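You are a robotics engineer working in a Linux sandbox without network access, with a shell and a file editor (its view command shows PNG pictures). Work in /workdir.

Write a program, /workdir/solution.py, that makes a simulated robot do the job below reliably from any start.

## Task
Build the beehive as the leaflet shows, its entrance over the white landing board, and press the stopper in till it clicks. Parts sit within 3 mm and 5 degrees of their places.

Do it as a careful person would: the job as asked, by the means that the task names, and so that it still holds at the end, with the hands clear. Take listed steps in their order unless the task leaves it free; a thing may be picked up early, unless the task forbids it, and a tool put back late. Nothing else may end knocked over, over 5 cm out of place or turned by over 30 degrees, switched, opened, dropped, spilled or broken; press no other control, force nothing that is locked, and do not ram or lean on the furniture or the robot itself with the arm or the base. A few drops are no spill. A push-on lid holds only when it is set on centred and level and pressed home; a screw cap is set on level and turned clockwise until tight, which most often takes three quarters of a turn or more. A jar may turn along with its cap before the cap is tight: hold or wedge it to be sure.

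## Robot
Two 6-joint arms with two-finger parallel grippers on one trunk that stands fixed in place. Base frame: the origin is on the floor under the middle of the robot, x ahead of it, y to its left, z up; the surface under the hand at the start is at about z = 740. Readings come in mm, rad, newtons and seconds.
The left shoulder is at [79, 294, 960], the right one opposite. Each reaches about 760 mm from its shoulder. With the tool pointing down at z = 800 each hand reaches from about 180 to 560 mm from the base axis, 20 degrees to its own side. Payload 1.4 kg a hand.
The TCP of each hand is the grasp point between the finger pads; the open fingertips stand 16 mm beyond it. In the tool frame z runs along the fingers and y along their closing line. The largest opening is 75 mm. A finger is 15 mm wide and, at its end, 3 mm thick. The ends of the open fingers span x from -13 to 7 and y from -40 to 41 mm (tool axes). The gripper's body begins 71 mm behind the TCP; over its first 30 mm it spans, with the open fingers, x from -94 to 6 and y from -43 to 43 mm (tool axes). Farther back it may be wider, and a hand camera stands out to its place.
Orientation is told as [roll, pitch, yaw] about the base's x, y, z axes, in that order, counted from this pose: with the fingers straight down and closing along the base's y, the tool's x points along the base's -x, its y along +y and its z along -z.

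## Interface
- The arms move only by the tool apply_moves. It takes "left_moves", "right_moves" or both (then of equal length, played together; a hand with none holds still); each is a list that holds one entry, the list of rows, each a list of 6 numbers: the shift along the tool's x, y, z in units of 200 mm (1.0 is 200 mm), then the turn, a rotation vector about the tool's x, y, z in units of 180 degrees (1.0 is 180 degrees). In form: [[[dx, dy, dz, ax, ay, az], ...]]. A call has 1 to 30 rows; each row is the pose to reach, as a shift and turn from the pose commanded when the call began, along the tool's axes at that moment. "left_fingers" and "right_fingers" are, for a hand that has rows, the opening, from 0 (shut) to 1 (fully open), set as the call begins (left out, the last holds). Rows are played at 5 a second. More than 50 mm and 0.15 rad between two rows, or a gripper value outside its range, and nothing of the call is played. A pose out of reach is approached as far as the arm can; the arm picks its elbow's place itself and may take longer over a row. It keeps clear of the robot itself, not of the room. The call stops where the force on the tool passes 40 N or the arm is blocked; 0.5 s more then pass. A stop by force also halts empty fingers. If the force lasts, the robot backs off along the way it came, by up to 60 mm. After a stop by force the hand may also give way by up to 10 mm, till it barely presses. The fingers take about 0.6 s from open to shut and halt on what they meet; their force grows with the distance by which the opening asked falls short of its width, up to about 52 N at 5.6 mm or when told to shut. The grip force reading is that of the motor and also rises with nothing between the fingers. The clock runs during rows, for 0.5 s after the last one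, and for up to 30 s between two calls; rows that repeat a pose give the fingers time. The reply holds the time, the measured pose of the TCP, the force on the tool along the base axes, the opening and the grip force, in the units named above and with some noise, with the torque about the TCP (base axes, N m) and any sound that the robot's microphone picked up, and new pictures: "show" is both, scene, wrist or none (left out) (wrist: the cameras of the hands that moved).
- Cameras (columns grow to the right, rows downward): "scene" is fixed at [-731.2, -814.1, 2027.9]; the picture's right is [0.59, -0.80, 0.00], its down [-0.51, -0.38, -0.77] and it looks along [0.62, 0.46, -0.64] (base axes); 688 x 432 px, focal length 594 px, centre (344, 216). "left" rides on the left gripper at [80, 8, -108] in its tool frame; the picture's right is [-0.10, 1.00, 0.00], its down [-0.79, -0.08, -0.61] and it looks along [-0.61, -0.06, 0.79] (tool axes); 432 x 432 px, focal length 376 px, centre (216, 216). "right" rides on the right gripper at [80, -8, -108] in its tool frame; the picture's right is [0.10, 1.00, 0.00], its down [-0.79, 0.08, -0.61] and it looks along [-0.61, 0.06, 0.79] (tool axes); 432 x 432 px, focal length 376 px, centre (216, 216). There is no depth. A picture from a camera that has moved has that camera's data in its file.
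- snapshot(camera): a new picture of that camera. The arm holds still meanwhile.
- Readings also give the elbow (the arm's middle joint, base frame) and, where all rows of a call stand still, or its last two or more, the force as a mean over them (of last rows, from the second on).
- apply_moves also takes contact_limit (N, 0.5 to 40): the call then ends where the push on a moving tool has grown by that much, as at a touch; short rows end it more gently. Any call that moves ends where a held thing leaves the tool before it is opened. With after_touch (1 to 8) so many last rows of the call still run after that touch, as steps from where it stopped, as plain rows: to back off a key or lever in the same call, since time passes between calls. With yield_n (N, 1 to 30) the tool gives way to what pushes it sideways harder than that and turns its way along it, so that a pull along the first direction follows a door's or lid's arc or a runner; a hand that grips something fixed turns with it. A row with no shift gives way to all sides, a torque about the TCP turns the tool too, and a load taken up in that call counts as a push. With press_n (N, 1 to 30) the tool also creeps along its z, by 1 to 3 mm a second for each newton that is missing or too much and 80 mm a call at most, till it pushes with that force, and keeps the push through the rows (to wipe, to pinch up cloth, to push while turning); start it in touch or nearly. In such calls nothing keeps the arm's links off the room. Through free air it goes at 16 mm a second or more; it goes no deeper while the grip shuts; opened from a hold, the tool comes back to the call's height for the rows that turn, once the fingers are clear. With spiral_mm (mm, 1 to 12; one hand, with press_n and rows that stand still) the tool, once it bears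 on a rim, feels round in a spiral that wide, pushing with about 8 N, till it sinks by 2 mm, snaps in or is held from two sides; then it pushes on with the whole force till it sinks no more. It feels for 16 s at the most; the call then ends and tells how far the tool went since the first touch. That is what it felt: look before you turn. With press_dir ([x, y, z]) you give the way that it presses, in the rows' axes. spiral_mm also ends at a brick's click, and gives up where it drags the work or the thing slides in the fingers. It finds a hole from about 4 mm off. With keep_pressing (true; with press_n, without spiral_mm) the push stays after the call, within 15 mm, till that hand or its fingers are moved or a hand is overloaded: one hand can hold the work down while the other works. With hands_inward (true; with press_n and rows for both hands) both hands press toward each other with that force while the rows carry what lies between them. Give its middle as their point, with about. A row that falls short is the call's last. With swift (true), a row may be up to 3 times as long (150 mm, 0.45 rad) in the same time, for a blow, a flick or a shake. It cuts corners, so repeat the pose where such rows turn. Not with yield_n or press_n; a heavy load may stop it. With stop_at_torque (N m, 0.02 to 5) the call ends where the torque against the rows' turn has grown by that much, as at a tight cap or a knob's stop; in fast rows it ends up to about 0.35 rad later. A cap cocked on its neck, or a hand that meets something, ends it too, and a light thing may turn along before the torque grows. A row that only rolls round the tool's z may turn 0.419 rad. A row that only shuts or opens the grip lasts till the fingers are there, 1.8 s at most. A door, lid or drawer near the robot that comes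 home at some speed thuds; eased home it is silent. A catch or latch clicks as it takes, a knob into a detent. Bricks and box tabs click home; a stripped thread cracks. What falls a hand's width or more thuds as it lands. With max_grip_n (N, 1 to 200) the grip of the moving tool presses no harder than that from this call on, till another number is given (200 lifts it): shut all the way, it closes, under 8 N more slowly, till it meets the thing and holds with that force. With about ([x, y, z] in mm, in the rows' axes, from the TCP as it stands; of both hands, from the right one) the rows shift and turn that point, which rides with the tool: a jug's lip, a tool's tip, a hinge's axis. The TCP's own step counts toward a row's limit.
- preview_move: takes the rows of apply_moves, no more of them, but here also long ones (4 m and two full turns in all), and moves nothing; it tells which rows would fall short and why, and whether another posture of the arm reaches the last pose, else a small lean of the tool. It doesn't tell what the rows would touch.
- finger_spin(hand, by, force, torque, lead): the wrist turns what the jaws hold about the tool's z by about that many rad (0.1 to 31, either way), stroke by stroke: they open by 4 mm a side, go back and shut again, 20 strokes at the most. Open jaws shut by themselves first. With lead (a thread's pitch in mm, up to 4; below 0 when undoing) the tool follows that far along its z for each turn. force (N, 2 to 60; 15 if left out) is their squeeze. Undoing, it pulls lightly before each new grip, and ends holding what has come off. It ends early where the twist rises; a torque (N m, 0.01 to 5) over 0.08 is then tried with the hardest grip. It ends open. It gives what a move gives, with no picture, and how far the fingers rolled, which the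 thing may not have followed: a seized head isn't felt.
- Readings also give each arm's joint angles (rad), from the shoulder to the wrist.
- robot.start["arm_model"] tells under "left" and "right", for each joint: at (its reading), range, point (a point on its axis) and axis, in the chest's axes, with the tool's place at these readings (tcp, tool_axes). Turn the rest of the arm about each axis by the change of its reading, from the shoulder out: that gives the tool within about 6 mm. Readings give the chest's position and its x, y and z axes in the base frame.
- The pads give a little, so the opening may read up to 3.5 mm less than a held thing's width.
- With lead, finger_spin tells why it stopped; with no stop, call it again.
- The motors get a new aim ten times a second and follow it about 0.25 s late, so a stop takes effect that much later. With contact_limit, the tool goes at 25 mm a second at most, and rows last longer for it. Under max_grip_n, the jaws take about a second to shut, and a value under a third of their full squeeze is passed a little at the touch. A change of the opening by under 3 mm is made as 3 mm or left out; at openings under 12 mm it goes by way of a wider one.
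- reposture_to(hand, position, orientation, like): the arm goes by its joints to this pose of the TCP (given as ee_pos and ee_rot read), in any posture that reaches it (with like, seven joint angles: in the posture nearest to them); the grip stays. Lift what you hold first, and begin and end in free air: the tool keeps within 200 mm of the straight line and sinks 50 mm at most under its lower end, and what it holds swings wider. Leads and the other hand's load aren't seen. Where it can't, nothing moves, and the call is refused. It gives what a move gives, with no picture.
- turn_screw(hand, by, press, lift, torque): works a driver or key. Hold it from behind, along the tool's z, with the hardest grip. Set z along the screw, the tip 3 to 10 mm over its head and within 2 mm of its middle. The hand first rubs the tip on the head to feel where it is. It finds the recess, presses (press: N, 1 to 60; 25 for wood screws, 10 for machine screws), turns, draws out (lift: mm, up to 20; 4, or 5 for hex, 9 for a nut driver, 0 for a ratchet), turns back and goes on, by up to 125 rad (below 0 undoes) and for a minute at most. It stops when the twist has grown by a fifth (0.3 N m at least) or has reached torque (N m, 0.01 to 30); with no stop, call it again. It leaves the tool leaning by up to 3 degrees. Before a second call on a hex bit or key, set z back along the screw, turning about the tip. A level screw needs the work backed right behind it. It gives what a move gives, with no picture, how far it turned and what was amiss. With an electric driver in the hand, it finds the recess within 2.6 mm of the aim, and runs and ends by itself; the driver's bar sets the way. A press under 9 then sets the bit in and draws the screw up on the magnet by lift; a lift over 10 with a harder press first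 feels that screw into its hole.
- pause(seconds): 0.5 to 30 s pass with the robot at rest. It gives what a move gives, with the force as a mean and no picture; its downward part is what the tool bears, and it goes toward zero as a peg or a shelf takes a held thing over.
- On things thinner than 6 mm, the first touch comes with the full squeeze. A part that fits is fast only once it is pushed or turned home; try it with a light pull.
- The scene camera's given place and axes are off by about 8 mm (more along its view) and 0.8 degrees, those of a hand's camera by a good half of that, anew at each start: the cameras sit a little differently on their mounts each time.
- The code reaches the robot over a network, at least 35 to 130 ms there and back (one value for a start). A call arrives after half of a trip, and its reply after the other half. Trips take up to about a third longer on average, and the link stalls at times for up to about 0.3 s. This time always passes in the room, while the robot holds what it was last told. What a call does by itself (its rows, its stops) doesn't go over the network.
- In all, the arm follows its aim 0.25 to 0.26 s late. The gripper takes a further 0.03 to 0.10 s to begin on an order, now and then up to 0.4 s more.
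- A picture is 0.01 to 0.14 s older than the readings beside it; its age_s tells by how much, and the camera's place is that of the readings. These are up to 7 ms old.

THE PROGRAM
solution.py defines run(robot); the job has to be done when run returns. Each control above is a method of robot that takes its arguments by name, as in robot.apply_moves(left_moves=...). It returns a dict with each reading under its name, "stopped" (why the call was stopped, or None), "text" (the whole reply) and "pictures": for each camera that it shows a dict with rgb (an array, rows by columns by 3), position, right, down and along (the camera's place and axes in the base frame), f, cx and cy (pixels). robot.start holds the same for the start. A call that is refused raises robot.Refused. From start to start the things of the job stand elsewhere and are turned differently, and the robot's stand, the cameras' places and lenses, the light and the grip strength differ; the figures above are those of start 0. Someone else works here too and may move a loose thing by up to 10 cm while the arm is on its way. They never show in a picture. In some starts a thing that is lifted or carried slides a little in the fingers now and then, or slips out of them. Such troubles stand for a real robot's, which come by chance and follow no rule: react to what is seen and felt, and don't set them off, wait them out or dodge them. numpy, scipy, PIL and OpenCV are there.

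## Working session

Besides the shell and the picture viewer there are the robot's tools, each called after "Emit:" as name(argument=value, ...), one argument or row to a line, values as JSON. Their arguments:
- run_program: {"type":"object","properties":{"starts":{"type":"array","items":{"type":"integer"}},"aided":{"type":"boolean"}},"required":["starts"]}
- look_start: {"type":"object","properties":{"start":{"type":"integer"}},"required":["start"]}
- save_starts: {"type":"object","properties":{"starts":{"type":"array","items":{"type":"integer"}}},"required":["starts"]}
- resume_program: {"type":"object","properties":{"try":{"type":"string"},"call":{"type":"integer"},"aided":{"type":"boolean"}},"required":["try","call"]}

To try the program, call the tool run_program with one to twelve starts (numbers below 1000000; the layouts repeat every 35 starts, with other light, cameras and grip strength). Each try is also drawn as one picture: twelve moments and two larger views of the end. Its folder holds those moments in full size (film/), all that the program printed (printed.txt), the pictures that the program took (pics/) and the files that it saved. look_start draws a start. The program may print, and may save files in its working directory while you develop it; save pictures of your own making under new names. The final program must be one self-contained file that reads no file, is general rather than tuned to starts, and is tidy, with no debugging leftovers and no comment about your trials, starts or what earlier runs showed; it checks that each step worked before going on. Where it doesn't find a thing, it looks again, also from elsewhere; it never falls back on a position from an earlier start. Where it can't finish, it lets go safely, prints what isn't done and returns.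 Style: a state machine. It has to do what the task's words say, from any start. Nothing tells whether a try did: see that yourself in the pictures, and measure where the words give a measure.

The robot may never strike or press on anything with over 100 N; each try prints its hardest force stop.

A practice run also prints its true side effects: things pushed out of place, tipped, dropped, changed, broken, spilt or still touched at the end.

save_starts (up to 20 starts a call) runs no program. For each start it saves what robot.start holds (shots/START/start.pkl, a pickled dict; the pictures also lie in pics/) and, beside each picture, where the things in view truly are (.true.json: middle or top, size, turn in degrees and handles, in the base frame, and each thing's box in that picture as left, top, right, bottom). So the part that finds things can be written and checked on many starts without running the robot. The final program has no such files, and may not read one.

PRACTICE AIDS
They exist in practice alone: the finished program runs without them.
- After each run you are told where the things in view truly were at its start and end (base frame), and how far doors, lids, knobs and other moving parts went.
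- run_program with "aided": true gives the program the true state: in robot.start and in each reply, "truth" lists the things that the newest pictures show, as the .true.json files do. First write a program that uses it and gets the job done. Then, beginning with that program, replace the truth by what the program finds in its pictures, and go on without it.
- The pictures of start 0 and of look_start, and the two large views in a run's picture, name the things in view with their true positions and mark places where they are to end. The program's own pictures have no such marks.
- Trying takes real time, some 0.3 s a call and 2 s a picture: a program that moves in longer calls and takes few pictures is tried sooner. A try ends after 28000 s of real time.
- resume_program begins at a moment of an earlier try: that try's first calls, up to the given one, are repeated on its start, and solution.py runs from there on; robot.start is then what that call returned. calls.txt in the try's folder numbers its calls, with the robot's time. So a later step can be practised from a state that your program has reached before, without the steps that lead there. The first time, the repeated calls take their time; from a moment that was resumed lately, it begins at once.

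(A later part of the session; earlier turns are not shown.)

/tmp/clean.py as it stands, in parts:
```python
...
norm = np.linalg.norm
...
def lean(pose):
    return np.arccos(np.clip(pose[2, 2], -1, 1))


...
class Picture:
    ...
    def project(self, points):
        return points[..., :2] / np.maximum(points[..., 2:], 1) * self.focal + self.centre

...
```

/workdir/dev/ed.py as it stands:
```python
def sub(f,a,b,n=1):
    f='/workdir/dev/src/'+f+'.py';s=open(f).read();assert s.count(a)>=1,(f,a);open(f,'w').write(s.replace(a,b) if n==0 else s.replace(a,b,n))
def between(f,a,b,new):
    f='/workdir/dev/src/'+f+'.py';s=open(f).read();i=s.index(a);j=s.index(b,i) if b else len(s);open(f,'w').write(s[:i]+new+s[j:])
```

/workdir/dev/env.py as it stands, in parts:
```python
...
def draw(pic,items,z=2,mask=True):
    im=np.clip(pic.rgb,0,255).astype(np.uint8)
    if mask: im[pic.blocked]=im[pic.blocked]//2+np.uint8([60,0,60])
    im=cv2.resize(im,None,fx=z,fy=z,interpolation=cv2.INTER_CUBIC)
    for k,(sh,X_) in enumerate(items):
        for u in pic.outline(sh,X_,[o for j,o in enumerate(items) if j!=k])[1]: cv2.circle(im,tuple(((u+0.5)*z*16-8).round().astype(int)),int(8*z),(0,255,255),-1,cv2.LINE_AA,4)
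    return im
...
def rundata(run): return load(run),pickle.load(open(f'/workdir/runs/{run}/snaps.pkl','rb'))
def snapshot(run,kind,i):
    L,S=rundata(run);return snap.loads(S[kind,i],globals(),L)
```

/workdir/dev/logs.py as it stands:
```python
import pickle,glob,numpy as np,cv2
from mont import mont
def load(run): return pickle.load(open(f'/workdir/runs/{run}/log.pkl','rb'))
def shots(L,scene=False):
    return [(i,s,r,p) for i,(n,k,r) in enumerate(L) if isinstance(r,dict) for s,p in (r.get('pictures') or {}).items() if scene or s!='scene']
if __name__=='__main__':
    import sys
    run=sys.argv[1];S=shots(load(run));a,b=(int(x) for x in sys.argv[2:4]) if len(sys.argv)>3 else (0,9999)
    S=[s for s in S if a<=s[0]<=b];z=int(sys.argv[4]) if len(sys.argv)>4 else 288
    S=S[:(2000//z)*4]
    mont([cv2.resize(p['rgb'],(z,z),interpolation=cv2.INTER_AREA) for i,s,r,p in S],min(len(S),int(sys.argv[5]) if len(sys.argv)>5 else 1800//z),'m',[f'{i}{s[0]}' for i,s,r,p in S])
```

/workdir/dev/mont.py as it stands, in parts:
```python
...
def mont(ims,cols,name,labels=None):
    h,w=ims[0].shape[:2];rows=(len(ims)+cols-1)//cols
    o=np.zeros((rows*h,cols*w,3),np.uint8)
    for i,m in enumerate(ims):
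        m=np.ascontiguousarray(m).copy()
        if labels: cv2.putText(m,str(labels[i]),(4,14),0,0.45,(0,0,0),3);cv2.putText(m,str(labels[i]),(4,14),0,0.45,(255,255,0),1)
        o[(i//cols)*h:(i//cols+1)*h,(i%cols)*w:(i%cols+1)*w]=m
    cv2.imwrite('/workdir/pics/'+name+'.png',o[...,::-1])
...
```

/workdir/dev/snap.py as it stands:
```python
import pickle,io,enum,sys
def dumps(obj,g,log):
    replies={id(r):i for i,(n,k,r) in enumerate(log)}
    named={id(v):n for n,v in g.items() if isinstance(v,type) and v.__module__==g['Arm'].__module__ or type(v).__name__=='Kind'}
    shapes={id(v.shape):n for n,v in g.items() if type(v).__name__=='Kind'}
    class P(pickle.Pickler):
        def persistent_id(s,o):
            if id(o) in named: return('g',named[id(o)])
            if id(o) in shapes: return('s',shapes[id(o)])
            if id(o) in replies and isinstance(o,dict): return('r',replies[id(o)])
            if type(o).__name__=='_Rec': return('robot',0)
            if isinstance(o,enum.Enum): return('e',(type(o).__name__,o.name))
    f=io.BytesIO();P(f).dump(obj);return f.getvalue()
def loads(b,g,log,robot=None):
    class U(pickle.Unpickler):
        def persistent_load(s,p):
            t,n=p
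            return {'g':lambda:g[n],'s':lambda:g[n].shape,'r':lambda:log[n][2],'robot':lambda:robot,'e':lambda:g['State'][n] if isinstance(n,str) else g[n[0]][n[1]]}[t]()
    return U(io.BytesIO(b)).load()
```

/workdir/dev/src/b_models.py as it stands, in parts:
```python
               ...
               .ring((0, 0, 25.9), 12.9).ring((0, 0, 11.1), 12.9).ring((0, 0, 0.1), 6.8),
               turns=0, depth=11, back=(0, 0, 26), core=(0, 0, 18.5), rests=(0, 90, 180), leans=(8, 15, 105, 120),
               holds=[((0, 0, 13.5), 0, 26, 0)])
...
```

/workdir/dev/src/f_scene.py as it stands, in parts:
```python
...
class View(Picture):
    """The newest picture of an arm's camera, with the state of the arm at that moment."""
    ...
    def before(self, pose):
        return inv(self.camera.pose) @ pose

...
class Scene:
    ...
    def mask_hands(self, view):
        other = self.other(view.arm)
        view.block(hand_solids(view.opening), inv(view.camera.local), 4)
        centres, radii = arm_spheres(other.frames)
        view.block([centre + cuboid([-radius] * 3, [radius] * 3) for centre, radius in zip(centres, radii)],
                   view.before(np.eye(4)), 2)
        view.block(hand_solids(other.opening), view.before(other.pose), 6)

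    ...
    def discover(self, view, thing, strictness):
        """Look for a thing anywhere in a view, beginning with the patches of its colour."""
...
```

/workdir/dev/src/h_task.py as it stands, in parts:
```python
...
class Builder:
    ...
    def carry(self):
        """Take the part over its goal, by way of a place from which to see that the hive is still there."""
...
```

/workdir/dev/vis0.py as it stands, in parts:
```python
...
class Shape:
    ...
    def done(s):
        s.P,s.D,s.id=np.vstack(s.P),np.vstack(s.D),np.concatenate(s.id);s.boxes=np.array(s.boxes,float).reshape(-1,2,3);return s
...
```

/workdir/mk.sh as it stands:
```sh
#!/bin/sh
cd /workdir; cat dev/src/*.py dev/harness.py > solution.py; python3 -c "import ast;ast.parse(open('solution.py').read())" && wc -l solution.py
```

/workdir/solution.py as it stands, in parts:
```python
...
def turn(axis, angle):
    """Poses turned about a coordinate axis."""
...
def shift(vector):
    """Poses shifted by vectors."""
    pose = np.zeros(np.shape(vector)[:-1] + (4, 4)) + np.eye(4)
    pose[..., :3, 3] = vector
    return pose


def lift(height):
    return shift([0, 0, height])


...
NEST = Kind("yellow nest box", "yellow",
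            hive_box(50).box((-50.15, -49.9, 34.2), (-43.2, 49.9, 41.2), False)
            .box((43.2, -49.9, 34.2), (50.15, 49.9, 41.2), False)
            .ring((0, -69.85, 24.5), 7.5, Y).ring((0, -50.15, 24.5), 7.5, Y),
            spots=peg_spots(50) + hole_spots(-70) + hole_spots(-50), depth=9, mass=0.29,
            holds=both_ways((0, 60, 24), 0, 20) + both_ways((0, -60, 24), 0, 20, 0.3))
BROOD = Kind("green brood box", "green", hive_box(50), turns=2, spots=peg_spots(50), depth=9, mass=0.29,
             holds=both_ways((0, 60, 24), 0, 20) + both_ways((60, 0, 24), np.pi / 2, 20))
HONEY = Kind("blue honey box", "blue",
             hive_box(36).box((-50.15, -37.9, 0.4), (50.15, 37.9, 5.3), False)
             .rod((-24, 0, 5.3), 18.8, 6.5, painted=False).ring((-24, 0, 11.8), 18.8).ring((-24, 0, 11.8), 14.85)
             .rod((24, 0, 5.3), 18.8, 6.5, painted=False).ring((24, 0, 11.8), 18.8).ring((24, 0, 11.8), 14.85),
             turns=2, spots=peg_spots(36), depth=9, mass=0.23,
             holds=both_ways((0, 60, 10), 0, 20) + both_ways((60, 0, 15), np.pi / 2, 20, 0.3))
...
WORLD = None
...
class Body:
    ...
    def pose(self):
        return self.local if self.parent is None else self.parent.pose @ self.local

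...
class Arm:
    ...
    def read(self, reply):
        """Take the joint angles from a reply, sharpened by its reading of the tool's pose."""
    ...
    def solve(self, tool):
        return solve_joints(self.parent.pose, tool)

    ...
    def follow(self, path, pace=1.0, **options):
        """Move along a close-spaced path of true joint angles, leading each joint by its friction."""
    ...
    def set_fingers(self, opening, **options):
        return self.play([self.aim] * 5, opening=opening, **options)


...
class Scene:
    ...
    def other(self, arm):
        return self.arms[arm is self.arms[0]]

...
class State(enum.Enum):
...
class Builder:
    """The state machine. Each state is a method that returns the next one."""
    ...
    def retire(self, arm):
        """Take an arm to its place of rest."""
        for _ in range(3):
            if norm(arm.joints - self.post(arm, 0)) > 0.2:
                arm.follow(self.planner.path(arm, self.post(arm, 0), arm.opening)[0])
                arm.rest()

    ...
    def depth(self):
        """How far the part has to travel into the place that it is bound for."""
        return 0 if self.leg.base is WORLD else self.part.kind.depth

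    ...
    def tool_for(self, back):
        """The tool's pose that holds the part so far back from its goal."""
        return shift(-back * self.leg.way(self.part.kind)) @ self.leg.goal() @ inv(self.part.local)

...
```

View /workdir/pics/m.png

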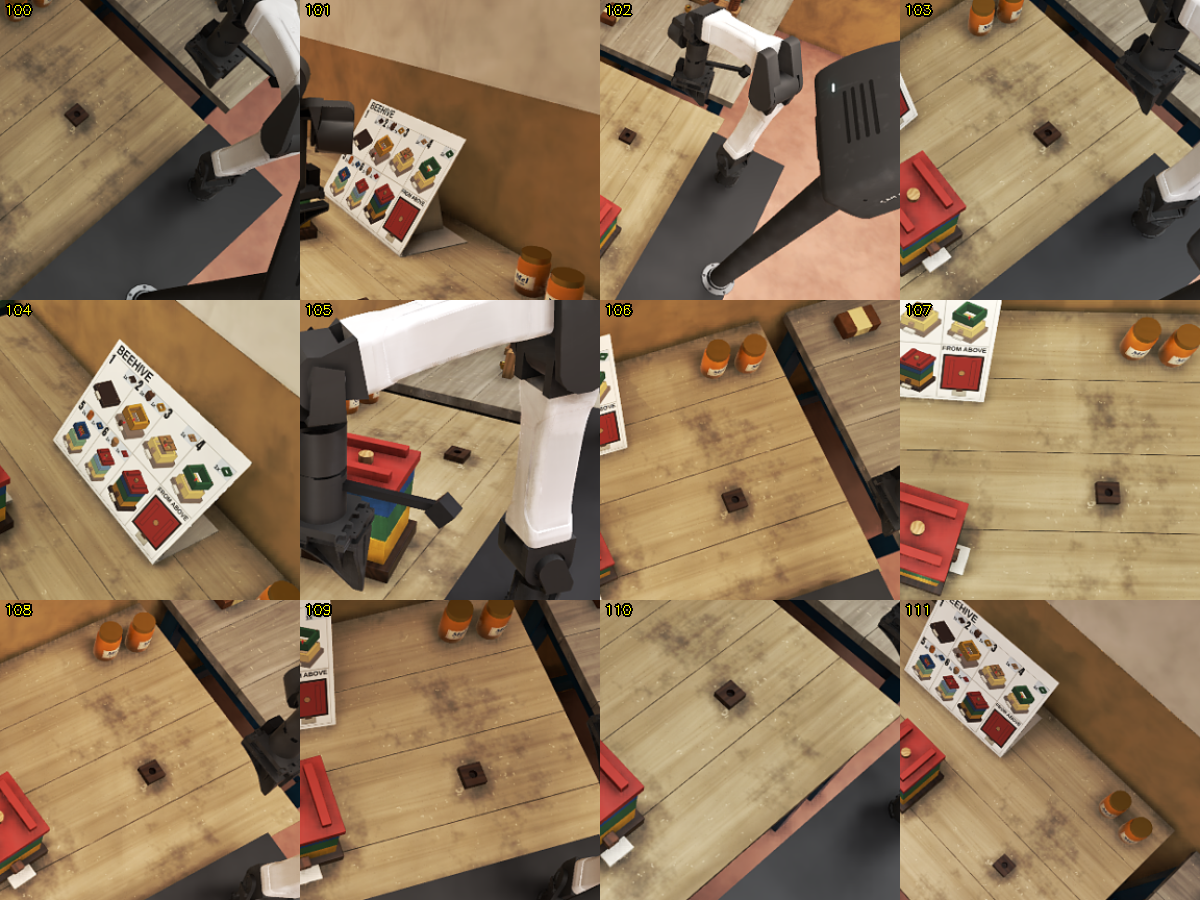

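```bash
cd /workdir/dev; cp -r src src_034; cp ../solution.py sol_034.py; cat >> harness.py <<'E'

_carry = Builder.carry
def _carry2(self):
    want = open('/workdir/dev/inject.txt').read().split(); done = self.__dict__.setdefault('injected', set()); key = self.part.kind.name.split()[-1]
    if self.part.kind in (NEST, BROOD, HONEY): key = self.part.kind.colour
    rng = np.random.default_rng(int(abs(REC.start['left_ee_pos'][0] * 10 + REC.start['right_ee_pos'][1] * 1000)) + len(done))
    if key in want and key not in done:
        done.add(key); arm = self.leg.arm
        path = self.planner.path(arm, arm.solve(lift(30) @ self.tool_for(self.depth() + 8)), arm.opening)[0]
        self.retire(self.scene.other(arm))
        n = int(np.clip(rng.uniform(0, 11), 1, len(path) - 5))
        arm.follow(path[:n], 0.7); z = self.part.pose[:3, 3]
        arm.follow(path[n:n + 3], 0.7, opening=self.leg.width + 8); arm.set_fingers(0)
        print('INJECT drop', key, z)
        return State.LOST
    if 'move' + key in want and 'move' + key not in done and self.leg.base is not WORLD:
        done.add('move' + key); a = rng.uniform(0, 6.28); d = rng.uniform(40, 95) * np.array([np.cos(a), np.sin(a), 0])
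        f = self.scene.floor; f.local = shift(d) @ f.local @ turn(Z, rng.uniform(-0.1, 0.1))
        print('INJECT move', key, d)
    return _carry(self)
Builder.carry = _carry2
E
echo "spout divider cup stopper" > inject.txt; cd ..; ./mk.sh
```

```text
2237 solution.py
```

Emit:
run_program(
  starts=[44,45,46,47,48,49,50,52],
  aided=true,
)

```text
start 44: the program ran to its end; ended at 803 s after 320 calls; force stops 0; side effects: none; picture: runs/035_start44/film.png
truly, at the start (base frame, mm): hive floor middle [432.0, 128.0, 759.0], turned -87.0 degrees; yellow nest box middle [362.0, 342.0, 770.0], turned 94.0 degrees; entrance spout middle [256.0, -285.0, 753.0], turned 157.0 degrees; brood divider middle [331.0, -32.0, 752.0], turned 92.0 degrees; green brood box middle [579.0, 333.0, 770.0], turned -98.0 degrees; blue honey box middle [462.0, 544.0, 763.0], turned -72.0 degrees; feeder cup middle [560.0, -292.0, 753.0], turned -3.0 degrees; feeder cup middle [490.0, -392.0, 753.0], turned 97.0 degrees; red hive roof middle [548.0, -114.0, 758.0], turned -93.0 degrees; vent stopper middle [410.0, -138.0, 753.0], turned 166.0 degrees; stopper holder middle [470.0, -295.0, 748.0], turned -90.0 degrees
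truly, at the end (base frame, mm): hive floor middle [432.0, 128.0, 759.0], turned -87.0 degrees; yellow nest box middle [447.0, 129.0, 798.0], turned -87.0 degrees; entrance spout middle [376.0, 125.0, 791.0], turned -87.0 degrees; green brood box middle [447.0, 129.0, 848.0], turned -87.0 degrees; blue honey box middle [446.0, 129.0, 891.0], turned -87.0 degrees; red hive roof middle [446.0, 129.0, 922.0], turned -87.0 degrees; vent stopper middle [423.0, -210.0, 752.0], turned -12.0 degrees; stopper holder middle [470.0, -295.0, 748.0], turned -90.0 degrees
Not done: vent stopper is not in its place.
real 1144 cpu 125 sim 803.3 calls 321 pics 176

start 45: the program ran to its end; ended at 595 s after 275 calls; force stops 0; side effects: none; picture: runs/035_start45/film.png
truly, at the start (base frame, mm): hive floor middle [430.0, 39.0, 759.0], turned -86.0 degrees; yellow nest box middle [393.0, 263.0, 770.0], turned 85.0 degrees; entrance spout middle [535.0, -432.0, 753.0], turned 149.0 degrees; brood divider middle [377.0, -189.0, 752.0], turned -108.0 degrees; green brood box middle [559.0, 273.0, 770.0], turned -90.0 degrees; blue honey box middle [437.0, 462.0, 763.0], turned 97.0 degrees; feeder cup middle [620.0, -321.0, 753.0], turned -174.0 degrees; feeder cup middle [370.0, -328.0, 753.0], turned -11.0 degrees; red hive roof middle [541.0, -188.0, 758.0], turned -88.0 degrees; vent stopper middle [545.0, -362.0, 753.0], turned 155.0 degrees; stopper holder middle [470.0, -345.0, 748.0], turned -90.0 degrees
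truly, at the end (base frame, mm): hive floor middle [430.0, 39.0, 759.0], turned -86.0 degrees; yellow nest box middle [445.0, 40.0, 798.0], turned -86.0 degrees; entrance spout middle [374.0, 35.0, 791.0], turned -86.0 degrees; brood divider middle [446.0, 40.0, 822.0], turned -86.0 degrees; green brood box middle [445.0, 40.0, 848.0], turned -86.0 degrees; blue honey box middle [445.0, 40.0, 891.0], turned -86.0 degrees; feeder cup middle [446.0, 16.0, 887.0], turned -101.0 degrees; red hive roof middle [541.0, -188.0, 758.0], turned -88.0 degrees; vent stopper middle [545.0, -362.0, 753.0], turned 155.0 degrees; stopper holder middle [471.0, -345.0, 748.0], turned -90.0 degrees
Not done: vent stopper is not in its place.
real 927 cpu 60 sim 595.1 calls 276 pics 167

start 46: the program ran to its end; ended at 802 s after 330 calls; force stops 0; side effects: none; picture: runs/035_start46/film.png
truly, at the start (base frame, mm): hive floor middle [367.0, 124.0, 759.0], turned -84.0 degrees; yellow nest box middle [232.0, 322.0, 770.0], turned 94.0 degrees; entrance spout middle [223.0, -250.0, 753.0], turned 23.0 degrees; brood divider middle [222.0, -80.0, 752.0], turned 87.0 degrees; green brood box middle [452.0, 347.0, 770.0], turned -84.0 degrees; blue honey box middle [265.0, 581.0, 763.0], turned -134.0 degrees; feeder cup middle [557.0, -281.0, 753.0], turned 65.0 degrees; feeder cup middle [300.0, -403.0, 753.0], turned 104.0 degrees; red hive roof middle [452.0, -126.0, 758.0], turned -101.0 degrees; vent stopper middle [635.0, -284.0, 753.0], turned 174.0 degrees; stopper holder middle [370.0, -295.0, 748.0], turned -90.0 degrees; leaflet middle [684.0, 162.0, 873.0], turned -90.0 degrees
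truly, at the end (base frame, mm): hive floor middle [367.0, 124.0, 759.0], turned -84.0 degrees; yellow nest box middle [382.0, 126.0, 798.0], turned -84.0 degrees; entrance spout middle [311.0, 119.0, 791.0], turned -26.0 degrees; green brood box middle [382.0, 127.0, 848.0], turned -84.0 degrees; blue honey box middle [382.0, 127.0, 891.0], turned 96.0 degrees; red hive roof middle [381.0, 127.0, 922.0], turned -84.0 degrees; vent stopper middle [381.0, 127.0, 924.0], turned 78.0 degrees; stopper holder middle [370.0, -295.0, 748.0], turned -90.0 degrees
FINISH #328 t=798 
real 1219 cpu 110 sim 802.1 calls 331 pics 164

start 47: the program ran to its end; ended at 605 s after 261 calls; force stops 0; side effects: none; picture: runs/035_start47/film.png
truly, at the start (base frame, mm): hive floor middle [510.0, 154.0, 759.0], turned 170.0 degrees; yellow nest box middle [285.0, 301.0, 770.0], turned 106.0 degrees; entrance spout middle [348.0, 2.0, 753.0], turned -113.0 degrees; brood divider middle [261.0, 105.0, 752.0], turned 59.0 degrees; green brood box middle [470.0, 391.0, 770.0], turned -92.0 degrees; blue honey box middle [507.0, 579.0, 763.0], turned -24.0 degrees; feeder cup middle [622.0, -185.0, 753.0], turned -68.0 degrees; feeder cup middle [328.0, -136.0, 753.0], turned 153.0 degrees; red hive roof middle [483.0, -65.0, 758.0], turned -2.0 degrees; vent stopper middle [244.0, -92.0, 753.0], turned -21.0 degrees; stopper holder middle [420.0, -245.0, 748.0], turned -90.0 degrees; leaflet middle [724.0, 132.0, 873.0], turned -89.0 degrees
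truly, at the end (base frame, mm): hive floor middle [510.0, 154.0, 759.0], turned 170.0 degrees; yellow nest box middle [507.0, 139.0, 798.0], turned 170.0 degrees; entrance spout middle [520.0, 209.0, 791.0], turned 169.0 degrees; green brood box middle [507.0, 139.0, 848.0], turned 170.0 degrees; blue honey box middle [507.0, 138.0, 891.0], turned -10.0 degrees; red hive roof middle [507.0, 138.0, 922.0], turned -10.0 degrees; vent stopper middle [507.0, 138.0, 924.0], turned 30.0 degrees; stopper holder middle [420.0, -245.0, 748.0], turned -90.0 degrees
FINISH #259 t=600 
real 911 cpu 68 sim 605.3 calls 262 pics 138

start 48: the program ran to its end; ended at 220 s after 80 calls; force stops 0; side effects: none; picture: runs/035_start48/film.png
truly, at the start (base frame, mm): hive floor middle [395.0, 70.0, 759.0], turned 2.0 degrees; yellow nest box middle [335.0, 292.0, 770.0], turned -88.0 degrees; entrance spout middle [507.0, -376.0, 753.0], turned -29.0 degrees; brood divider middle [317.0, -260.0, 752.0], turned -177.0 degrees; green brood box middle [523.0, 275.0, 770.0], turned -1.0 degrees; blue honey box middle [505.0, 491.0, 763.0], turned 134.0 degrees; feeder cup middle [545.0, -314.0, 753.0], turned -158.0 degrees; feeder cup middle [514.0, -464.0, 753.0], turned -145.0 degrees; red hive roof middle [488.0, -160.0, 758.0], turned -102.0 degrees; vent stopper middle [600.0, -297.0, 753.0], turned -40.0 degrees; stopper holder middle [420.0, -345.0, 748.0], turned -90.0 degrees; leaflet middle [733.0, 0.0, 873.0], turned -86.0 degrees
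truly, at the end (base frame, mm): hive floor middle [395.0, 70.0, 759.0], turned 2.0 degrees; yellow nest box middle [395.0, 85.0, 798.0], turned 2.0 degrees; entrance spout middle [464.0, -384.0, 759.0], turned 93.0 degrees; brood divider middle [317.0, -260.0, 752.0], turned -177.0 degrees; green brood box middle [523.0, 275.0, 770.0], turned -1.0 degrees; blue honey box middle [505.0, 491.0, 763.0], turned 134.0 degrees; feeder cup middle [545.0, -314.0, 753.0], turned -158.0 degrees; feeder cup middle [556.0, -511.0, 753.0], turned -152.0 degrees; red hive roof middle [488.0, -160.0, 758.0], turned -102.0 degrees; vent stopper middle [600.0, -297.0, 753.0], turned -40.0 degrees; stopper holder middle [420.0, -345.0, 748.0], turned -90.0 degrees
Not done: vent stopper is not in its place.
real 315 cpu 65 sim 219.7 calls 81 pics 46

start 49: the program ran to its end; ended at 785 s after 307 calls; force stops 0; side effects: none; picture: runs/035_start49/film.png
truly, at the start (base frame, mm): hive floor middle [477.0, 116.0, 759.0], turned 8.0 degrees; yellow nest box middle [309.0, 390.0, 770.0], turned -160.0 degrees; entrance spout middle [269.0, 21.0, 753.0], turned -28.0 degrees; brood divider middle [297.0, -125.0, 752.0], turned -19.0 degrees; green brood box middle [507.0, 316.0, 770.0], turned -88.0 degrees; blue honey box middle [590.0, 528.0, 763.0], turned -116.0 degrees; feeder cup middle [596.0, -243.0, 753.0], turned -14.0 degrees; feeder cup middle [436.0, -447.0, 753.0], turned -173.0 degrees; red hive roof middle [505.0, -85.0, 758.0], turned -90.0 degrees; vent stopper middle [456.0, -205.0, 753.0], turned 164.0 degrees; stopper holder middle [420.0, -295.0, 748.0], turned -90.0 degrees; leaflet middle [709.0, 100.0, 873.0], turned -91.0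 degrees
truly, at the end (base frame, mm): hive floor middle [477.0, 116.0, 759.0], turned 8.0 degrees; yellow nest box middle [475.0, 131.0, 798.0], turned 8.0 degrees; entrance spout middle [485.0, 60.0, 791.0], turned -29.0 degrees; green brood box middle [475.0, 131.0, 848.0], turned -172.0 degrees; blue honey box middle [474.0, 131.0, 891.0], turned -172.0 degrees; red hive roof middle [474.0, 131.0, 922.0], turned -172.0 degrees; vent stopper middle [367.0, -58.0, 752.0], turned -139.0 degrees; stopper holder middle [420.0, -295.0, 748.0], turned -90.0 degrees
Not done: vent stopper is not in its place.
real 1104 cpu 123 sim 784.6 calls 308 pics 155

start 50: the program ran to its end; ended at 834 s after 332 calls; force stops 0; side effects: none; picture: runs/035_start50/film.png
truly, at the start (base frame, mm): hive floor middle [413.0, 125.0, 759.0], turned -88.0 degrees; yellow nest box middle [328.0, 357.0, 770.0], turned -55.0 degrees; entrance spout middle [367.0, -184.0, 753.0], turned 23.0 degrees; brood divider middle [295.0, -69.0, 752.0], turned 62.0 degrees; green brood box middle [515.0, 320.0, 770.0], turned -90.0 degrees; blue honey box middle [413.0, 577.0, 763.0], turned 120.0 degrees; feeder cup middle [476.0, -403.0, 753.0], turned 159.0 degrees; feeder cup middle [644.0, -256.0, 753.0], turned 45.0 degrees; red hive roof middle [505.0, -116.0, 758.0], turned -94.0 degrees; stopper holder middle [420.0, -295.0, 748.0], turned -90.0 degrees; leaflet middle [711.0, 210.0, 873.0], turned -86.0 degrees
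truly, at the end (base frame, mm): hive floor middle [413.0, 125.0, 759.0], turned -88.0 degrees; yellow nest box middle [429.0, 125.0, 798.0], turned -88.0 degrees; entrance spout middle [358.0, 122.0, 791.0], turned 92.0 degrees; green brood box middle [428.0, 125.0, 848.0], turned -88.0 degrees; blue honey box middle [428.0, 125.0, 891.0], turned 92.0 degrees; red hive roof middle [428.0, 125.0, 922.0], turned -88.0 degrees; vent stopper middle [255.0, -14.0, 752.0], turned 21.0 degrees; stopper holder middle [420.0, -295.0, 748.0], turned -90.0 degrees
Not done: vent stopper is not in its place.
real 1168 cpu 122 sim 833.8 calls 333 pics 171

start 52: the program ran to its end; ended at 874 s after 352 calls; force stops 0; side effects: yd hive stopper on the floor; picture: runs/035_start52/film.png
truly, at the start (base frame, mm): hive floor middle [384.0, 122.0, 759.0], turned -98.0 degrees; yellow nest box middle [229.0, 426.0, 770.0], turned 12.0 degrees; entrance spout middle [592.0, -230.0, 753.0], turned 136.0 degrees; brood divider middle [212.0, -126.0, 752.0], turned -128.0 degrees; green brood box middle [452.0, 323.0, 770.0], turned -97.0 degrees; blue honey box middle [464.0, 548.0, 763.0], turned -101.0 degrees; feeder cup middle [338.0, -415.0, 753.0], turned 54.0 degrees; feeder cup middle [252.0, -336.0, 753.0], turned -50.0 degrees; red hive roof middle [456.0, -80.0, 758.0], turned -87.0 degrees; vent stopper middle [317.0, -167.0, 753.0], turned -20.0 degrees; stopper holder middle [370.0, -295.0, 748.0], turned -90.0 degrees; leaflet middle [677.0, 92.0, 873.0], turned -84.0 degrees
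truly, at the end (base frame, mm): hive floor middle [384.0, 122.0, 759.0], turned -98.0 degrees; yellow nest box middle [400.0, 120.0, 798.0], turned -98.0 degrees; entrance spout middle [329.0, 129.0, 791.0], turned -97.0 degrees; green brood box middle [400.0, 120.0, 848.0], turned -98.0 degrees; blue honey box middle [399.0, 120.0, 891.0], turned 82.0 degrees; red hive roof middle [399.0, 120.0, 922.0], turned -98.0 degrees; stopper holder middle [370.0, -295.0, 748.0], turned -90.0 degrees
Not done: vent stopper is not in its place.
real 1201 cpu 135 sim 874.2 calls 353 pics 199
```

```bash
cd /workdir/runs; for s in 44 49 50 52; do echo == $s; awk '/INJECT drop stopper/{f=1} f' 035_start$s/out.txt | cut -c1-130 | grep -v "^  allows\|^  mouth\|^  home\|^  align\|^CHOOSE\|tight\|^ALIGN\|^INSERT\|^RELEASE" | head -24; done
```

```text
== 44
INJECT drop stopper [ 408.2 -143.4  778.8]
LOST #267 t=636 
  plan cost 12.5 right tilt 0 hold 2 to [ 420.2 -205.6]
APPROACH #269 t=640 vent stopper
  seen SEEN [-0.4  0.4  0.1 -0.   0.  -1.4]
  seen SEEN [-0.5  0.3  0.1 -0.   0.   0. ]
GRASP #276 t=664 
  off grip SEEN [-0.3 -1.6 -0.9  0.2 -0.1 -0.4]
  in hand SEEN 24.5 [-0.5 -0.3 -0.1 -0.2 -0.1  0.2]
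CARRY #278 t=668 
   ELSEWHERE call 284 vent stopper [423.0, -210.0, 752.0] -12.0 60 was [[433.0, -198.0, 758.0]]
FIND #285 t=683 
  plan cost 9.2 right tilt -16 hold 1 to [311.5 -61.3]
APPROACH #294 t=706 vent stopper
  seen GONE [ 0.   0.  -0.1  0.   0.   0. ]
FIND #295 t=716 
  plan cost 6.0 right tilt 42 hold 0 to seat
APPROACH #299 t=728 vent stopper
  seen GONE [-0.1 -0.1 -0.  -0.   0.   0. ]
FIND #300 t=731 
  plan cost 9.2 right tilt -16 hold 1 to [311.5 -61.3]
APPROACH #309 t=754 vent stopper
  seen GONE [ 0.  0. -0.  0.  0.  0.]
FIND #310 t=764 
== 49
INJECT drop stopper [ 444.1 -189.5  908.9]
LOST #260 t=619 
FIND #262 t=624 
  plan cost 4.4 left tilt 28 hold 0 to seat
APPROACH #265 t=633 vent stopper
  seen AMISS [ 0.1 -0.   0.  -0.  -0.   0. ]
  seen AMISS [ 0.1 -0.   0.  -0.  -0.   0. ]
FIND #270 t=646 
  plan cost 6.0 right tilt 42 hold 0 to seat
APPROACH #273 t=655 vent stopper
  seen AMISS [-0. -0. -0. -0. -0.  0.]
  seen SEEN [  2.4   1.7  25.9 179.7 -10.6  -0. ]
  plan cost 12.5 right tilt 0 hold 2 to [370.2 -55.6]
APPROACH #276 t=662 vent stopper
  seen SEEN [-0.5 -0.8  0.1 -0.   0.   5.4]
  seen SEEN [-0.5 -0.9  0.1 -0.   0.  -0.3]
GRASP #281 t=683 
  off grip SEEN [ 1.1  0.4 -0.2 -0.   0.1  1. ]
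  in hand SEEN 24.5 [ 0.1  0.2 -0.1  0.   0.2  0.2]
CARRY #283 t=686 
   ELSEWHERE call 289 vent stopper [367.0, -58.0, 752.0] -139.0 61 was [[379.0, -49.0, 758.0]]
FIND #290 t=702 
  plan cost 9.2 right tilt -16 hold 1 to [242. -75.]
APPROACH #292 t=708 vent stopper
== 50
INJECT drop stopper [ 578.  -315.1  817.9]
LOST #270 t=633 
FIND #272 t=636 
  plan cost 14.2 right tilt -16 hold 2 to [255.  -11.3]
APPROACH #273 t=639 vent stopper
  seen SEEN [-1.6 -0.2 -0.   0.   0.  -0. ]
  seen SEEN [-1.6  0.  -0.   0.   0.   0. ]
GRASP #278 t=660 
  off grip SEEN [ 0.9  0.8  0.6 -1.  -0.   3. ]
  in hand SEEN 24.6 [ 0.7  0.2 -0.1  0.4  1.   0.2]
CARRY #280 t=664 
   ELSEWHERE call 286 vent stopper [255.0, -14.0, 752.0] 21.0 60 was [[254.0, 1.0, 758.0]]
  plan cost 3.7 left tilt 18 hold 0 to seat
APPROACH #287 t=682 vent stopper
  seen AMISS [-0. -0.  0.  0.  0.  0.]
  seen AMISS [-0. -0.  0.  0.  0.  0.]
FIND #292 t=695 
  plan cost 5.4 left tilt 18 hold 0 to seat
APPROACH #296 t=705 vent stopper
  seen AMISS [ 0.  0. -0. -0.  0. -0.]
  seen AMISS [ 0.  0. -0. -0.  0. -0.]
FIND #301 t=719 
  plan cost 7.4 left tilt -16 hold 4 to [480. -50.]
APPROACH #302 t=721 vent stopper
== 52
INJECT drop stopper [ 311.4 -167.6  788.2]
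LOST #252 t=635 
FIND #254 t=638 
  plan cost 3.5 left tilt 14 hold 0 to seat
APPROACH #255 t=640 vent stopper
  seen SEEN [ 0.   0.6 -0.1 -0.  -0.   1. ]
  seen SEEN [ 0.1  0.8 -0.1 -0.  -0.  -2.5]
GRASP #261 t=654 
  off grip SEEN [-1.8  0.2 -1.8 -0.4 -0.  -1.2]
  plan cost 4.8 left tilt -16 hold 0 to seat
APPROACH #264 t=660 vent stopper
  seen SEEN [ 1.2 -6.3 -0.   0.  -0.   9.1]
  seen SEEN [ 0.8 -7.7 -0.1  0.  -0.  -3.5]
GRASP #269 t=672 
  off grip SEEN [ 2.   0.8 -0.4 -0.2  0.1  1.2]
  in hand SEEN 24.3 [-4.  -0.   6.8  0.  -0.3 -0.1]
CARRY #271 t=675 
   NOTE call 272 heard: thud stopped in row 28 (left hand): the held thing left the tool; 
LOST #272 t=682 
   ELSEWHERE call 273 vent stopper [-960.0, 1217.0, 12.0] -147.0 90 was [[167.0, 221.0, 777.0]]
   NOTE call 273 heard: thud
   ELSEWHERE call 274 vent stopper [-825.0, 1305.0, 12.0] -147.0 90 was [[-960.0, 1217.0, 12.0]]
FIND #274 t=687 
FIND #293 t=734 
```

```bash
cd /workdir/dev; python3 - <<'E'
from env import *
import re
for s in (44,45,46,47,48,49,50,52):
    run=f'035_start{s}';L=load(run);txt=open(f'/workdir/runs/{run}/out.txt').read()
    for m in re.finditer(r'INJECT drop (\w+) (\[.*?\])\nLOST #(\d+)',txt):
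        name,i=m[1],int(m[3]);p=np.array(m[2][1:-1].split(),float)
        seen=[]
        for j in range(i+1,min(i+25,len(L))):
            ts=[t for t in L[j][2].get('truth') or [] if name in t['name'] and 'holder' not in t['name']] if isinstance(L[j][2],dict) else []
            if ts:
                t=min(ts,key=lambda t:norm(np.subtract(t['centre'][:2],p[:2])));seen.append((j,t['centre'],t['tilt']))
        print(s,name,'h %.0f'%(p[2]-740),p[:2].round(),i,seen[:2])
E
```

```text
44 spout h 64 [ 248. -281.] 46 [(47, [252.0, -278.0, 753.0], 0), (48, [252.0, -278.0, 753.0], 0)]
44 divider h 64 [330. -33.] 92 [(93, [332.0, -32.0, 752.0], 0), (94, [332.0, -32.0, 752.0], 0)]
44 cup h 77 [ 488. -400.] 178 [(179, [560.0, -292.0, 753.0], 0), (180, [560.0, -292.0, 753.0], 0)]
44 stopper h 39 [ 408. -143.] 267 [(268, [431.0, -196.0, 753.0], 180), (269, [431.0, -196.0, 753.0], 180)]
45 spout h 37 [ 531. -436.] 46 [(47, [534.0, -432.0, 753.0], 0), (48, [534.0, -432.0, 753.0], 0)]
45 divider h 36 [ 376. -191.] 97 [(98, [380.0, -189.0, 752.0], 0), (99, [380.0, -189.0, 752.0], 0)]
45 cup h 90 [ 369. -331.] 162 [(163, [620.0, -321.0, 753.0], 0), (164, [620.0, -321.0, 753.0], 0)]
46 spout h 62 [ 244. -242.] 55 [(56, [210.0, -185.0, 753.0], 90), (57, [210.0, -185.0, 753.0], 90)]
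46 divider h 46 [244. -79.] 111 [(112, [246.0, -78.0, 752.0], 0), (113, [246.0, -78.0, 752.0], 0)]
46 cup h 89 [ 299. -407.] 173 [(174, [321.0, -403.0, 754.0], 90), (175, [321.0, -403.0, 754.0], 90)]
46 stopper h 126 [ 621. -283.] 262 [(263, [633.0, -301.0, 753.0], 90), (264, [633.0, -301.0, 753.0], 90)]
47 spout h 35 [349.   2.] 43 [(44, [348.0, -10.0, 753.0], 0), (45, [348.0, -10.0, 753.0], 0)]
47 divider h 115 [264. 102.] 82 [(83, [265.0, 101.0, 752.0], 0), (84, [265.0, 101.0, 752.0], 0)]
47 cup h 41 [ 626. -184.] 150 [(151, [624.0, -183.0, 753.0], 0), (152, [624.0, -183.0, 753.0], 0)]
47 stopper h 144 [244. -96.] 230 [(231, [245.0, -94.0, 753.0], 0), (232, [245.0, -94.0, 753.0], 0)]
48 spout h 73 [ 532. -325.] 48 [(49, [525.0, -394.0, 759.0], 90), (50, [525.0, -394.0, 759.0], 90)]
49 spout h 40 [319.  -0.] 65 [(66, [301.0, -11.0, 753.0], 90), (67, [301.0, -11.0, 753.0], 90)]
49 divider h 88 [ 298. -126.] 120 [(121, [298.0, -126.0, 752.0], 0), (122, [298.0, -126.0, 752.0], 0)]
49 cup h 145 [ 435. -448.] 192 [(193, [435.0, -445.0, 753.0], 0), (194, [435.0, -445.0, 753.0], 0)]
49 stopper h 169 [ 444. -190.] 260 [(261, [380.0, -186.0, 753.0], 180), (262, [380.0, -186.0, 753.0], 180)]
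50 spout h 116 [ 354. -182.] 45 [(46, [376.0, -276.0, 753.0], 180), (47, [376.0, -276.0, 753.0], 180)]
50 divider h 61 [297. -73.] 85 [(86, [296.0, -72.0, 752.0], 0), (87, [296.0, -72.0, 752.0], 0)]
50 cup h 37 [ 478. -409.] 187 [(188, [478.0, -404.0, 753.0], 0), (189, [478.0, -404.0, 753.0], 0)]
50 stopper h 78 [ 578. -315.] 270 [(271, [633.0, -311.0, 753.0], 180), (273, [633.0, -311.0, 753.0], 180)]
52 spout h 41 [ 512. -227.] 46 [(47, [513.0, -224.0, 753.0], 0), (48, [513.0, -224.0, 753.0], 0)]
52 divider h 114 [ 243. -114.] 97 [(98, [245.0, -106.0, 752.0], 0), (99, [245.0, -106.0, 752.0], 0)]
52 cup h 38 [ 337. -425.] 172 [(173, [380.0, -408.0, 754.0], 90), (174, [380.0, -408.0, 754.0], 90)]
52 stopper h 48 [ 311. -168.] 252 [(253, [298.0, -94.0, 753.0], 180), (254, [298.0, -94.0, 753.0], 180)]
```

```bash
cd /workdir/dev; cat t_disc.py; cat t_look.py | head -30; awk '/INJECT drop spout/{f=1} f' ../runs/035_start48/out.txt | cut -c1-130 | head -30;  awk '/INJECT drop cup/{f=1} f' ../runs/035_start45/out.txt | cut -c1-130 | grep -v "^  allows\|^  mouth\|^  home\|^  align\|^CHOOSE\|tight\|^ALIGN\|^INSERT\|^RELEASE" | head -22
```

```text
"""t_disc.py RUN name call...: force discovery of a thing in recorded looks"""
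from env import *
import env,time
run,name=sys.argv[1:3];ims=[];labs=[];env.DEBUG=int(os.environ.get('D',0))
for i in map(int,sys.argv[3:]):
    i=max(j for k,j in rundata(run)[1] if k=='look' and j<=i)
    b,arm,a=snapshot(run,'look',i);v=View(arm);sc=b.scene;sc.mask_hands(v)
    th=b.part if name=='part' else next(t for t in sc.things if name in t.kind.name);p=th.pose;th.known=False;t=time.process_time()
    if os.environ.get('F'): th.fallen=True
    ok=sc.discover(v,th,0);th.known=True
    print(i,ok,p[:3,3].round(),th.pose[:3,3].round(),'lean %.0f'%np.degrees(lean(th.pose)),'%.1fs'%(time.process_time()-t))
    ims.append(draw(v,[(th.shape,v.before(th.pose))]*ok,z=0.9));labs.append(str(i))
mont(ims,min(4,len(ims)),'m',labs)
"""t_look.py RUN call... [-z zoom] [-c x,y,size] [-d]: replay looks and draw"""
from env import *
import env,argparse
p=argparse.ArgumentParser();p.add_argument('run');p.add_argument('calls',type=int,nargs='+');p.add_argument('-z',type=float,default=1.4);p.add_argument('-c',default='0,0,432');p.add_argument('-d',action='store_true');p.add_argument('-n',type=int,default=3);p.add_argument('-r',action='store_true')
A=p.parse_args();x,y,w=map(int,A.c.split(','));ims=[];labs=[];env.DEBUG=2*A.d
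for i in A.calls:
    i=max(j for k,j in rundata(A.run)[1] if k=='look' and j<=i)
    b,arm,a=snapshot(A.run,'look',i);v=View(arm);ver=b.scene.observe(arm,*a).verdicts;b.scene.mask_hands(v)
    print(i,{t.kind.name.split()[-2 if 'box' in t.kind.name else -1]:s.name for t,s in ver.items() if s.name!='HIDDEN'})
    im=draw(v,[] if A.r else [(t.shape,v.before(t.pose)) for t in b.scene.known()],z=A.z,mask=not A.r);z=A.z
    ims.append(im[int(y*z):int(y*z)+int(w*z),int(x*z):int(x*z)+int(w*z)]);labs.append(str(i))
mont(ims,min(A.n,len(ims)),'m',labs)
INJECT drop spout [ 532.3 -324.8  813. ]
LOST #48 t=112 
CHOOSE #50 t=116 
FIND #50 t=116 
CHOOSE #51 t=119 
TOW #51 t=119 
  puller cost -11.5 tilt 8 [-11.   65.7 -41.2 -31.8  -0.   -0.6] [[ 16.4  -3.4  -8.7]
 [-80.9 -26.5 -11.7]]
  puller cost -11.5 tilt 8 [-11.1  65.5 -41.  -31.9  -0.   -0.6] [[ 16.4  -3.4  -8.7]
 [-80.9 -26.5 -11.7]]
  seen [-0.3 -0.1  0. ]
   ELSEWHERE call 57 entrance spout [502.0, -389.0, 759.0] 98.0 90 was [[525.0, -394.0, 759.0]]
CHOOSE #59 t=148 
TOW #59 t=148 
  puller cost -11.6 tilt 2 [-11.1  67.1 -43.5 -25.    0.   -0.6] [[ 16.6  -3.5  -9. ]
 [-80.7 -26.4 -12. ]]
  puller cost -11.6 tilt 4 [-11.1  63.8 -37.3 -29.9   0.   -0.6] [[ 16.6  -3.4  -8.9]
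 [-80.7 -26.4 -11.9]]
   ELSEWHERE call 61 feeder cup [555.0, -511.0, 753.0] -152.0 0 was [[514.0, -464.0, 753.0]]
  seen [0.1 0.  0. ]
   ELSEWHERE call 65 entrance spout [483.0, -385.0, 759.0] 99.0 90 was [[502.0, -389.0, 759.0]]
CHOOSE #67 t=171 
TOW #67 t=171 
  puller cost -12.0 tilt 0 [-17.4  46.6  -3.8 -42.2   0.   -0.9] [[ 16.1  -5.3  -9. ]
 [-78.8  26.  -12. ]]
CHOOSE #68 t=179 
TOW #68 t=179 
  puller cost -12.0 tilt 0 [-17.4  46.7  -3.8 -42.2   0.   -0.8] [[ 16.1  -5.3  -9. ]
 [-78.8  26.  -12. ]]
CHOOSE #69 t=187 
INJECT drop cup [ 369.1 -330.9  830.1]
LOST #162 t=376 
  plan cost 3.8 right tilt 22 hold 0 to seat
APPROACH #164 t=380 feeder cup
  seen SEEN [-0.2 -0.1  0.  -0.  -0.   0. ]
  seen SEEN [-0.2 -0.1  0.  -0.  -0.  -0. ]
GRASP #170 t=392 
  off grip SEEN [ 0.4  0.1  0.2  0.  -0.   0.1]
  in hand SEEN 26.2 [-0.3  0.1  0.2 -0.2  0.1 -0.3]
CARRY #172 t=396 
  carried True [0. 0. 0.] SEEN ['H', 'H', 'S', 'S'] [-0.5 -0.5 -0.1  0.1 -0.2 -0. ]
CHECK #180 t=416 
  check ['S'] [ 0.4 -0.1 -0.2  0.2 -0.2  0. ] | true [-0.3  0.6  0.1] yaw -15 tilt 0
FIND #180 t=416 
FIND #197 t=449 
FIND #216 t=484 
FIND #235 t=518 
FIND #254 t=555 
FIND #273 t=591 
Not done: feeder cup is not in its place.
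Not done: red hive roof is not in its place.
Not done: vent stopper is not in its place.
```

```bash
cd /workdir/dev; python3 - <<'E'
from ed import *
sub('b_models',"rests=(0, 90, 180), leans=(8, 15, 105, 120)","rests=(0, 60, 90, 180),\n               leans=(8, 15, 105, 120)")
E
cat > t_stance.py <<'E'
"""t_stance.py RUN name from to: merits of each stance in recorded looks"""
from env import *
import env
run,name,a,b_=sys.argv[1],sys.argv[2],int(sys.argv[3]),int(sys.argv[4]);L,S=rundata(run);ims=[];labs=[]
for i in sorted(j for k,j in S if k=='look' and a<=j<=b_):
    ts=[t for t in L[i][2].get('truth') or [] if name in t['name'] and 'holder' not in t['name'] and t['centre'][2]<765]
    if not ts: continue
    b,arm,_=snapshot(run,'look',i);v=View(arm);sc=b.scene;sc.mask_hands(v);th=b.part
    if name not in th.kind.name or th.parent is not None: continue
    t=min(ts,key=lambda t:norm(np.subtract(t['centre'][:2],th.pose[:2,3])))
    p=carry(v.before(np.eye(4)),np.array([t['centre']]))[0];px=v.project(p)
    if not (0<px[0]<432 and 0<px[1]<432): continue
    th.known=False;th.fallen=True;best={};ver=sc.verify
    def verify(view,thing,pose,stance,*r):
        m,s=ver(view,thing,pose,stance,*r);k=int(round(np.degrees(lean(stance))))
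        if m>best.get(k,(0,))[0]: best[k]=(round(m,2),round(s.quality,2),s.count)
        return m,s
    sc.verify=verify;ok=sc.discover(v,th,0);th.known=True
    print(i,'dist %.0f'%p[2],'true',t['tilt'],'got',int(round(np.degrees(lean(th.pose)))) if ok else None,{k:tuple(map(float,x)) for k,x in sorted(best.items())})
    im=draw(v,[],z=1,mask=False);im=cv2.copyMakeBorder(im,60,60,60,60,0);x,y=np.int32(px)+60
    ims.append(cv2.resize(im[y-60:y+60,x-60:x+60],None,fx=1.6,fy=1.6,interpolation=cv2.INTER_CUBIC));labs.append(str(i))
if ims: mont(ims[:18],6,'m',labs[:18])
E
python3 t_stance.py 035_start44 stopper 268 300; python3 t_stance.py 035_start50 stopper 271 300; python3 t_stance.py 035_start52 stopper 253 270; python3 t_stance.py 035_start47 stopper 231 240; python3 t_stance.py 035_start49 stopper 261 300
```

```text
269 dist 260 true 180 got 180 {0: (0.83, 0.69, 52.0), 60: (0.81, 0.65, 52.0), 90: (0.75, 0.59, 53.0), 180: (0.99, 0.83, 74.0)}
272 dist 194 true 180 got 0 {0: (0.97, 0.74, 52.0), 180: (0.97, 0.72, 79.0)}
274 dist 168 true 180 got 180 {180: (0.93, 0.71, 78.0)}
276 dist 144 true 180 got 180 {180: (0.94, 0.74, 75.0)}
285 dist 127 true 60 got 60 {60: (0.75, 0.62, 28.0)}
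286 dist 292 true 60 got 60 {60: (1.08, 0.86, 76.0)}
287 dist 330 true 60 got 60 {60: (1.05, 0.86, 57.0)}
288 dist 256 true 60 got 60 {60: (0.98, 0.86, 52.0)}
291 dist 347 true 60 got 60 {60: (1.03, 0.81, 70.0)}
292 dist 431 true 60 got None {}
293 dist 428 true 60 got 60 {60: (0.96, 0.75, 52.0)}
294 dist 365 true 60 got 60 {60: (1.07, 0.85, 64.0), 90: (0.83, 0.61, 76.0)}
295 dist 194 true 60 got 60 {60: (1.1, 0.86, 67.0)}
296 dist 296 true 60 got 60 {60: (1.09, 0.87, 65.0)}
297 dist 325 true 60 got 60 {60: (1.02, 0.86, 64.0)}
298 dist 249 true 60 got 60 {60: (0.96, 0.82, 76.0)}
299 dist 455 true 60 got 60 {0: (0.79, 0.61, 53.0), 60: (1.05, 0.86, 76.0)}
300 dist 163 true 60 got 60 {60: (1.05, 0.88, 74.0)}
273 dist 334 true 180 got 180 {0: (0.9, 0.75, 53.0), 60: (0.8, 0.61, 52.0), 90: (0.8, 0.63, 53.0), 180: (0.95, 0.78, 75.0)}
274 dist 194 true 180 got 0 {0: (0.98, 0.8, 51.0), 180: (0.96, 0.76, 78.0)}
276 dist 170 true 180 got 180 {180: (1.03, 0.81, 78.0)}
278 dist 140 true 180 got 180 {180: (0.94, 0.82, 78.0)}
287 dist 139 true 60 got 60 {60: (0.76, 0.62, 39.0)}
290 dist 177 true 60 got 60 {60: (1.17, 0.93, 52.0)}
292 dist 155 true 60 got 60 {60: (1.19, 0.96, 51.0)}
293 dist 290 true 60 got 60 {60: (1.12, 0.88, 53.0)}
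296 dist 327 true 60 got 60 {0: (0.78, 0.62, 52.0), 60: (0.95, 0.77, 68.0)}
299 dist 176 true 60 got 60 {60: (1.17, 0.93, 52.0)}
255 dist 251 true 180 got 180 {0: (0.91, 0.77, 52.0), 60: (0.77, 0.62, 52.0), 180: (0.92, 0.77, 77.0)}
256 dist 190 true 180 got 180 {0: (0.75, 0.59, 53.0), 60: (0.79, 0.63, 52.0), 180: (0.95, 0.79, 74.0)}
258 dist 165 true 180 got 180 {60: (0.76, 0.6, 51.0), 180: (0.89, 0.72, 74.0)}
261 dist 153 true 180 got 180 {60: (0.73, 0.59, 50.0), 180: (0.86, 0.72, 74.0)}
264 dist 187 true 180 got 180 {0: (0.75, 0.59, 53.0), 60: (0.77, 0.61, 52.0), 180: (0.94, 0.78, 74.0)}
265 dist 209 true 180 got 180 {0: (0.92, 0.68, 51.0), 180: (0.98, 0.74, 79.0)}
267 dist 173 true 180 got 180 {180: (0.97, 0.72, 79.0)}
269 dist 155 true 180 got 180 {180: (0.97, 0.73, 79.0)}
233 dist 296 true 0 got 0 {0: (1.06, 0.84, 52.0), 60: (0.84, 0.62, 52.0)}
234 dist 176 true 0 got 0 {0: (1.18, 0.96, 53.0)}
236 dist 160 true 0 got 0 {0: (1.15, 0.91, 52.0)}
238 dist 149 true 0 got 0 {0: (1.13, 0.9, 53.0)}
265 dist 271 true 180 got 0 {0: (1.01, 0.82, 52.0), 180: (1.0, 0.8, 80.0)}
268 dist 174 true 180 got 180 {180: (0.98, 0.77, 75.0)}
270 dist 154 true 180 got 180 {60: (0.83, 0.62, 49.0), 180: (0.99, 0.75, 74.0)}
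273 dist 296 true 180 got 0 {0: (1.11, 0.93, 52.0), 180: (0.99, 0.81, 81.0)}
274 dist 156 true 180 got 180 {180: (0.98, 0.8, 68.0)}
276 dist 147 true 180 got 180 {180: (0.93, 0.78, 75.0)}
277 dist 183 true 180 got 180 {180: (0.97, 0.75, 79.0)}
279 dist 162 true 180 got 180 {180: (0.96, 0.76, 80.0)}
281 dist 136 true 180 got 180 {180: (0.93, 0.74, 76.0)}
290 dist 119 true 61 got 60 {60: (0.76, 0.62, 26.0)}
291 dist 288 true 61 got 60 {60: (1.05, 0.85, 75.0)}
292 dist 325 true 61 got 60 {60: (1.14, 0.91, 64.0), 90: (0.85, 0.63, 76.0)}
293 dist 184 true 61 got 60 {60: (1.14, 0.93, 64.0)}
295 dist 160 true 61 got 60 {60: (1.12, 0.9, 68.0)}
296 dist 297 true 61 got 60 {60: (1.09, 0.87, 68.0)}
297 dist 328 true 61 got 60 {60: (1.05, 0.85, 57.0)}
298 dist 248 true 61 got 60 {60: (1.04, 0.87, 53.0), 90: (0.74, 0.6, 55.0)}
300 dist 197 true 61 got 60 {60: (1.09, 0.9, 57.0)}
```

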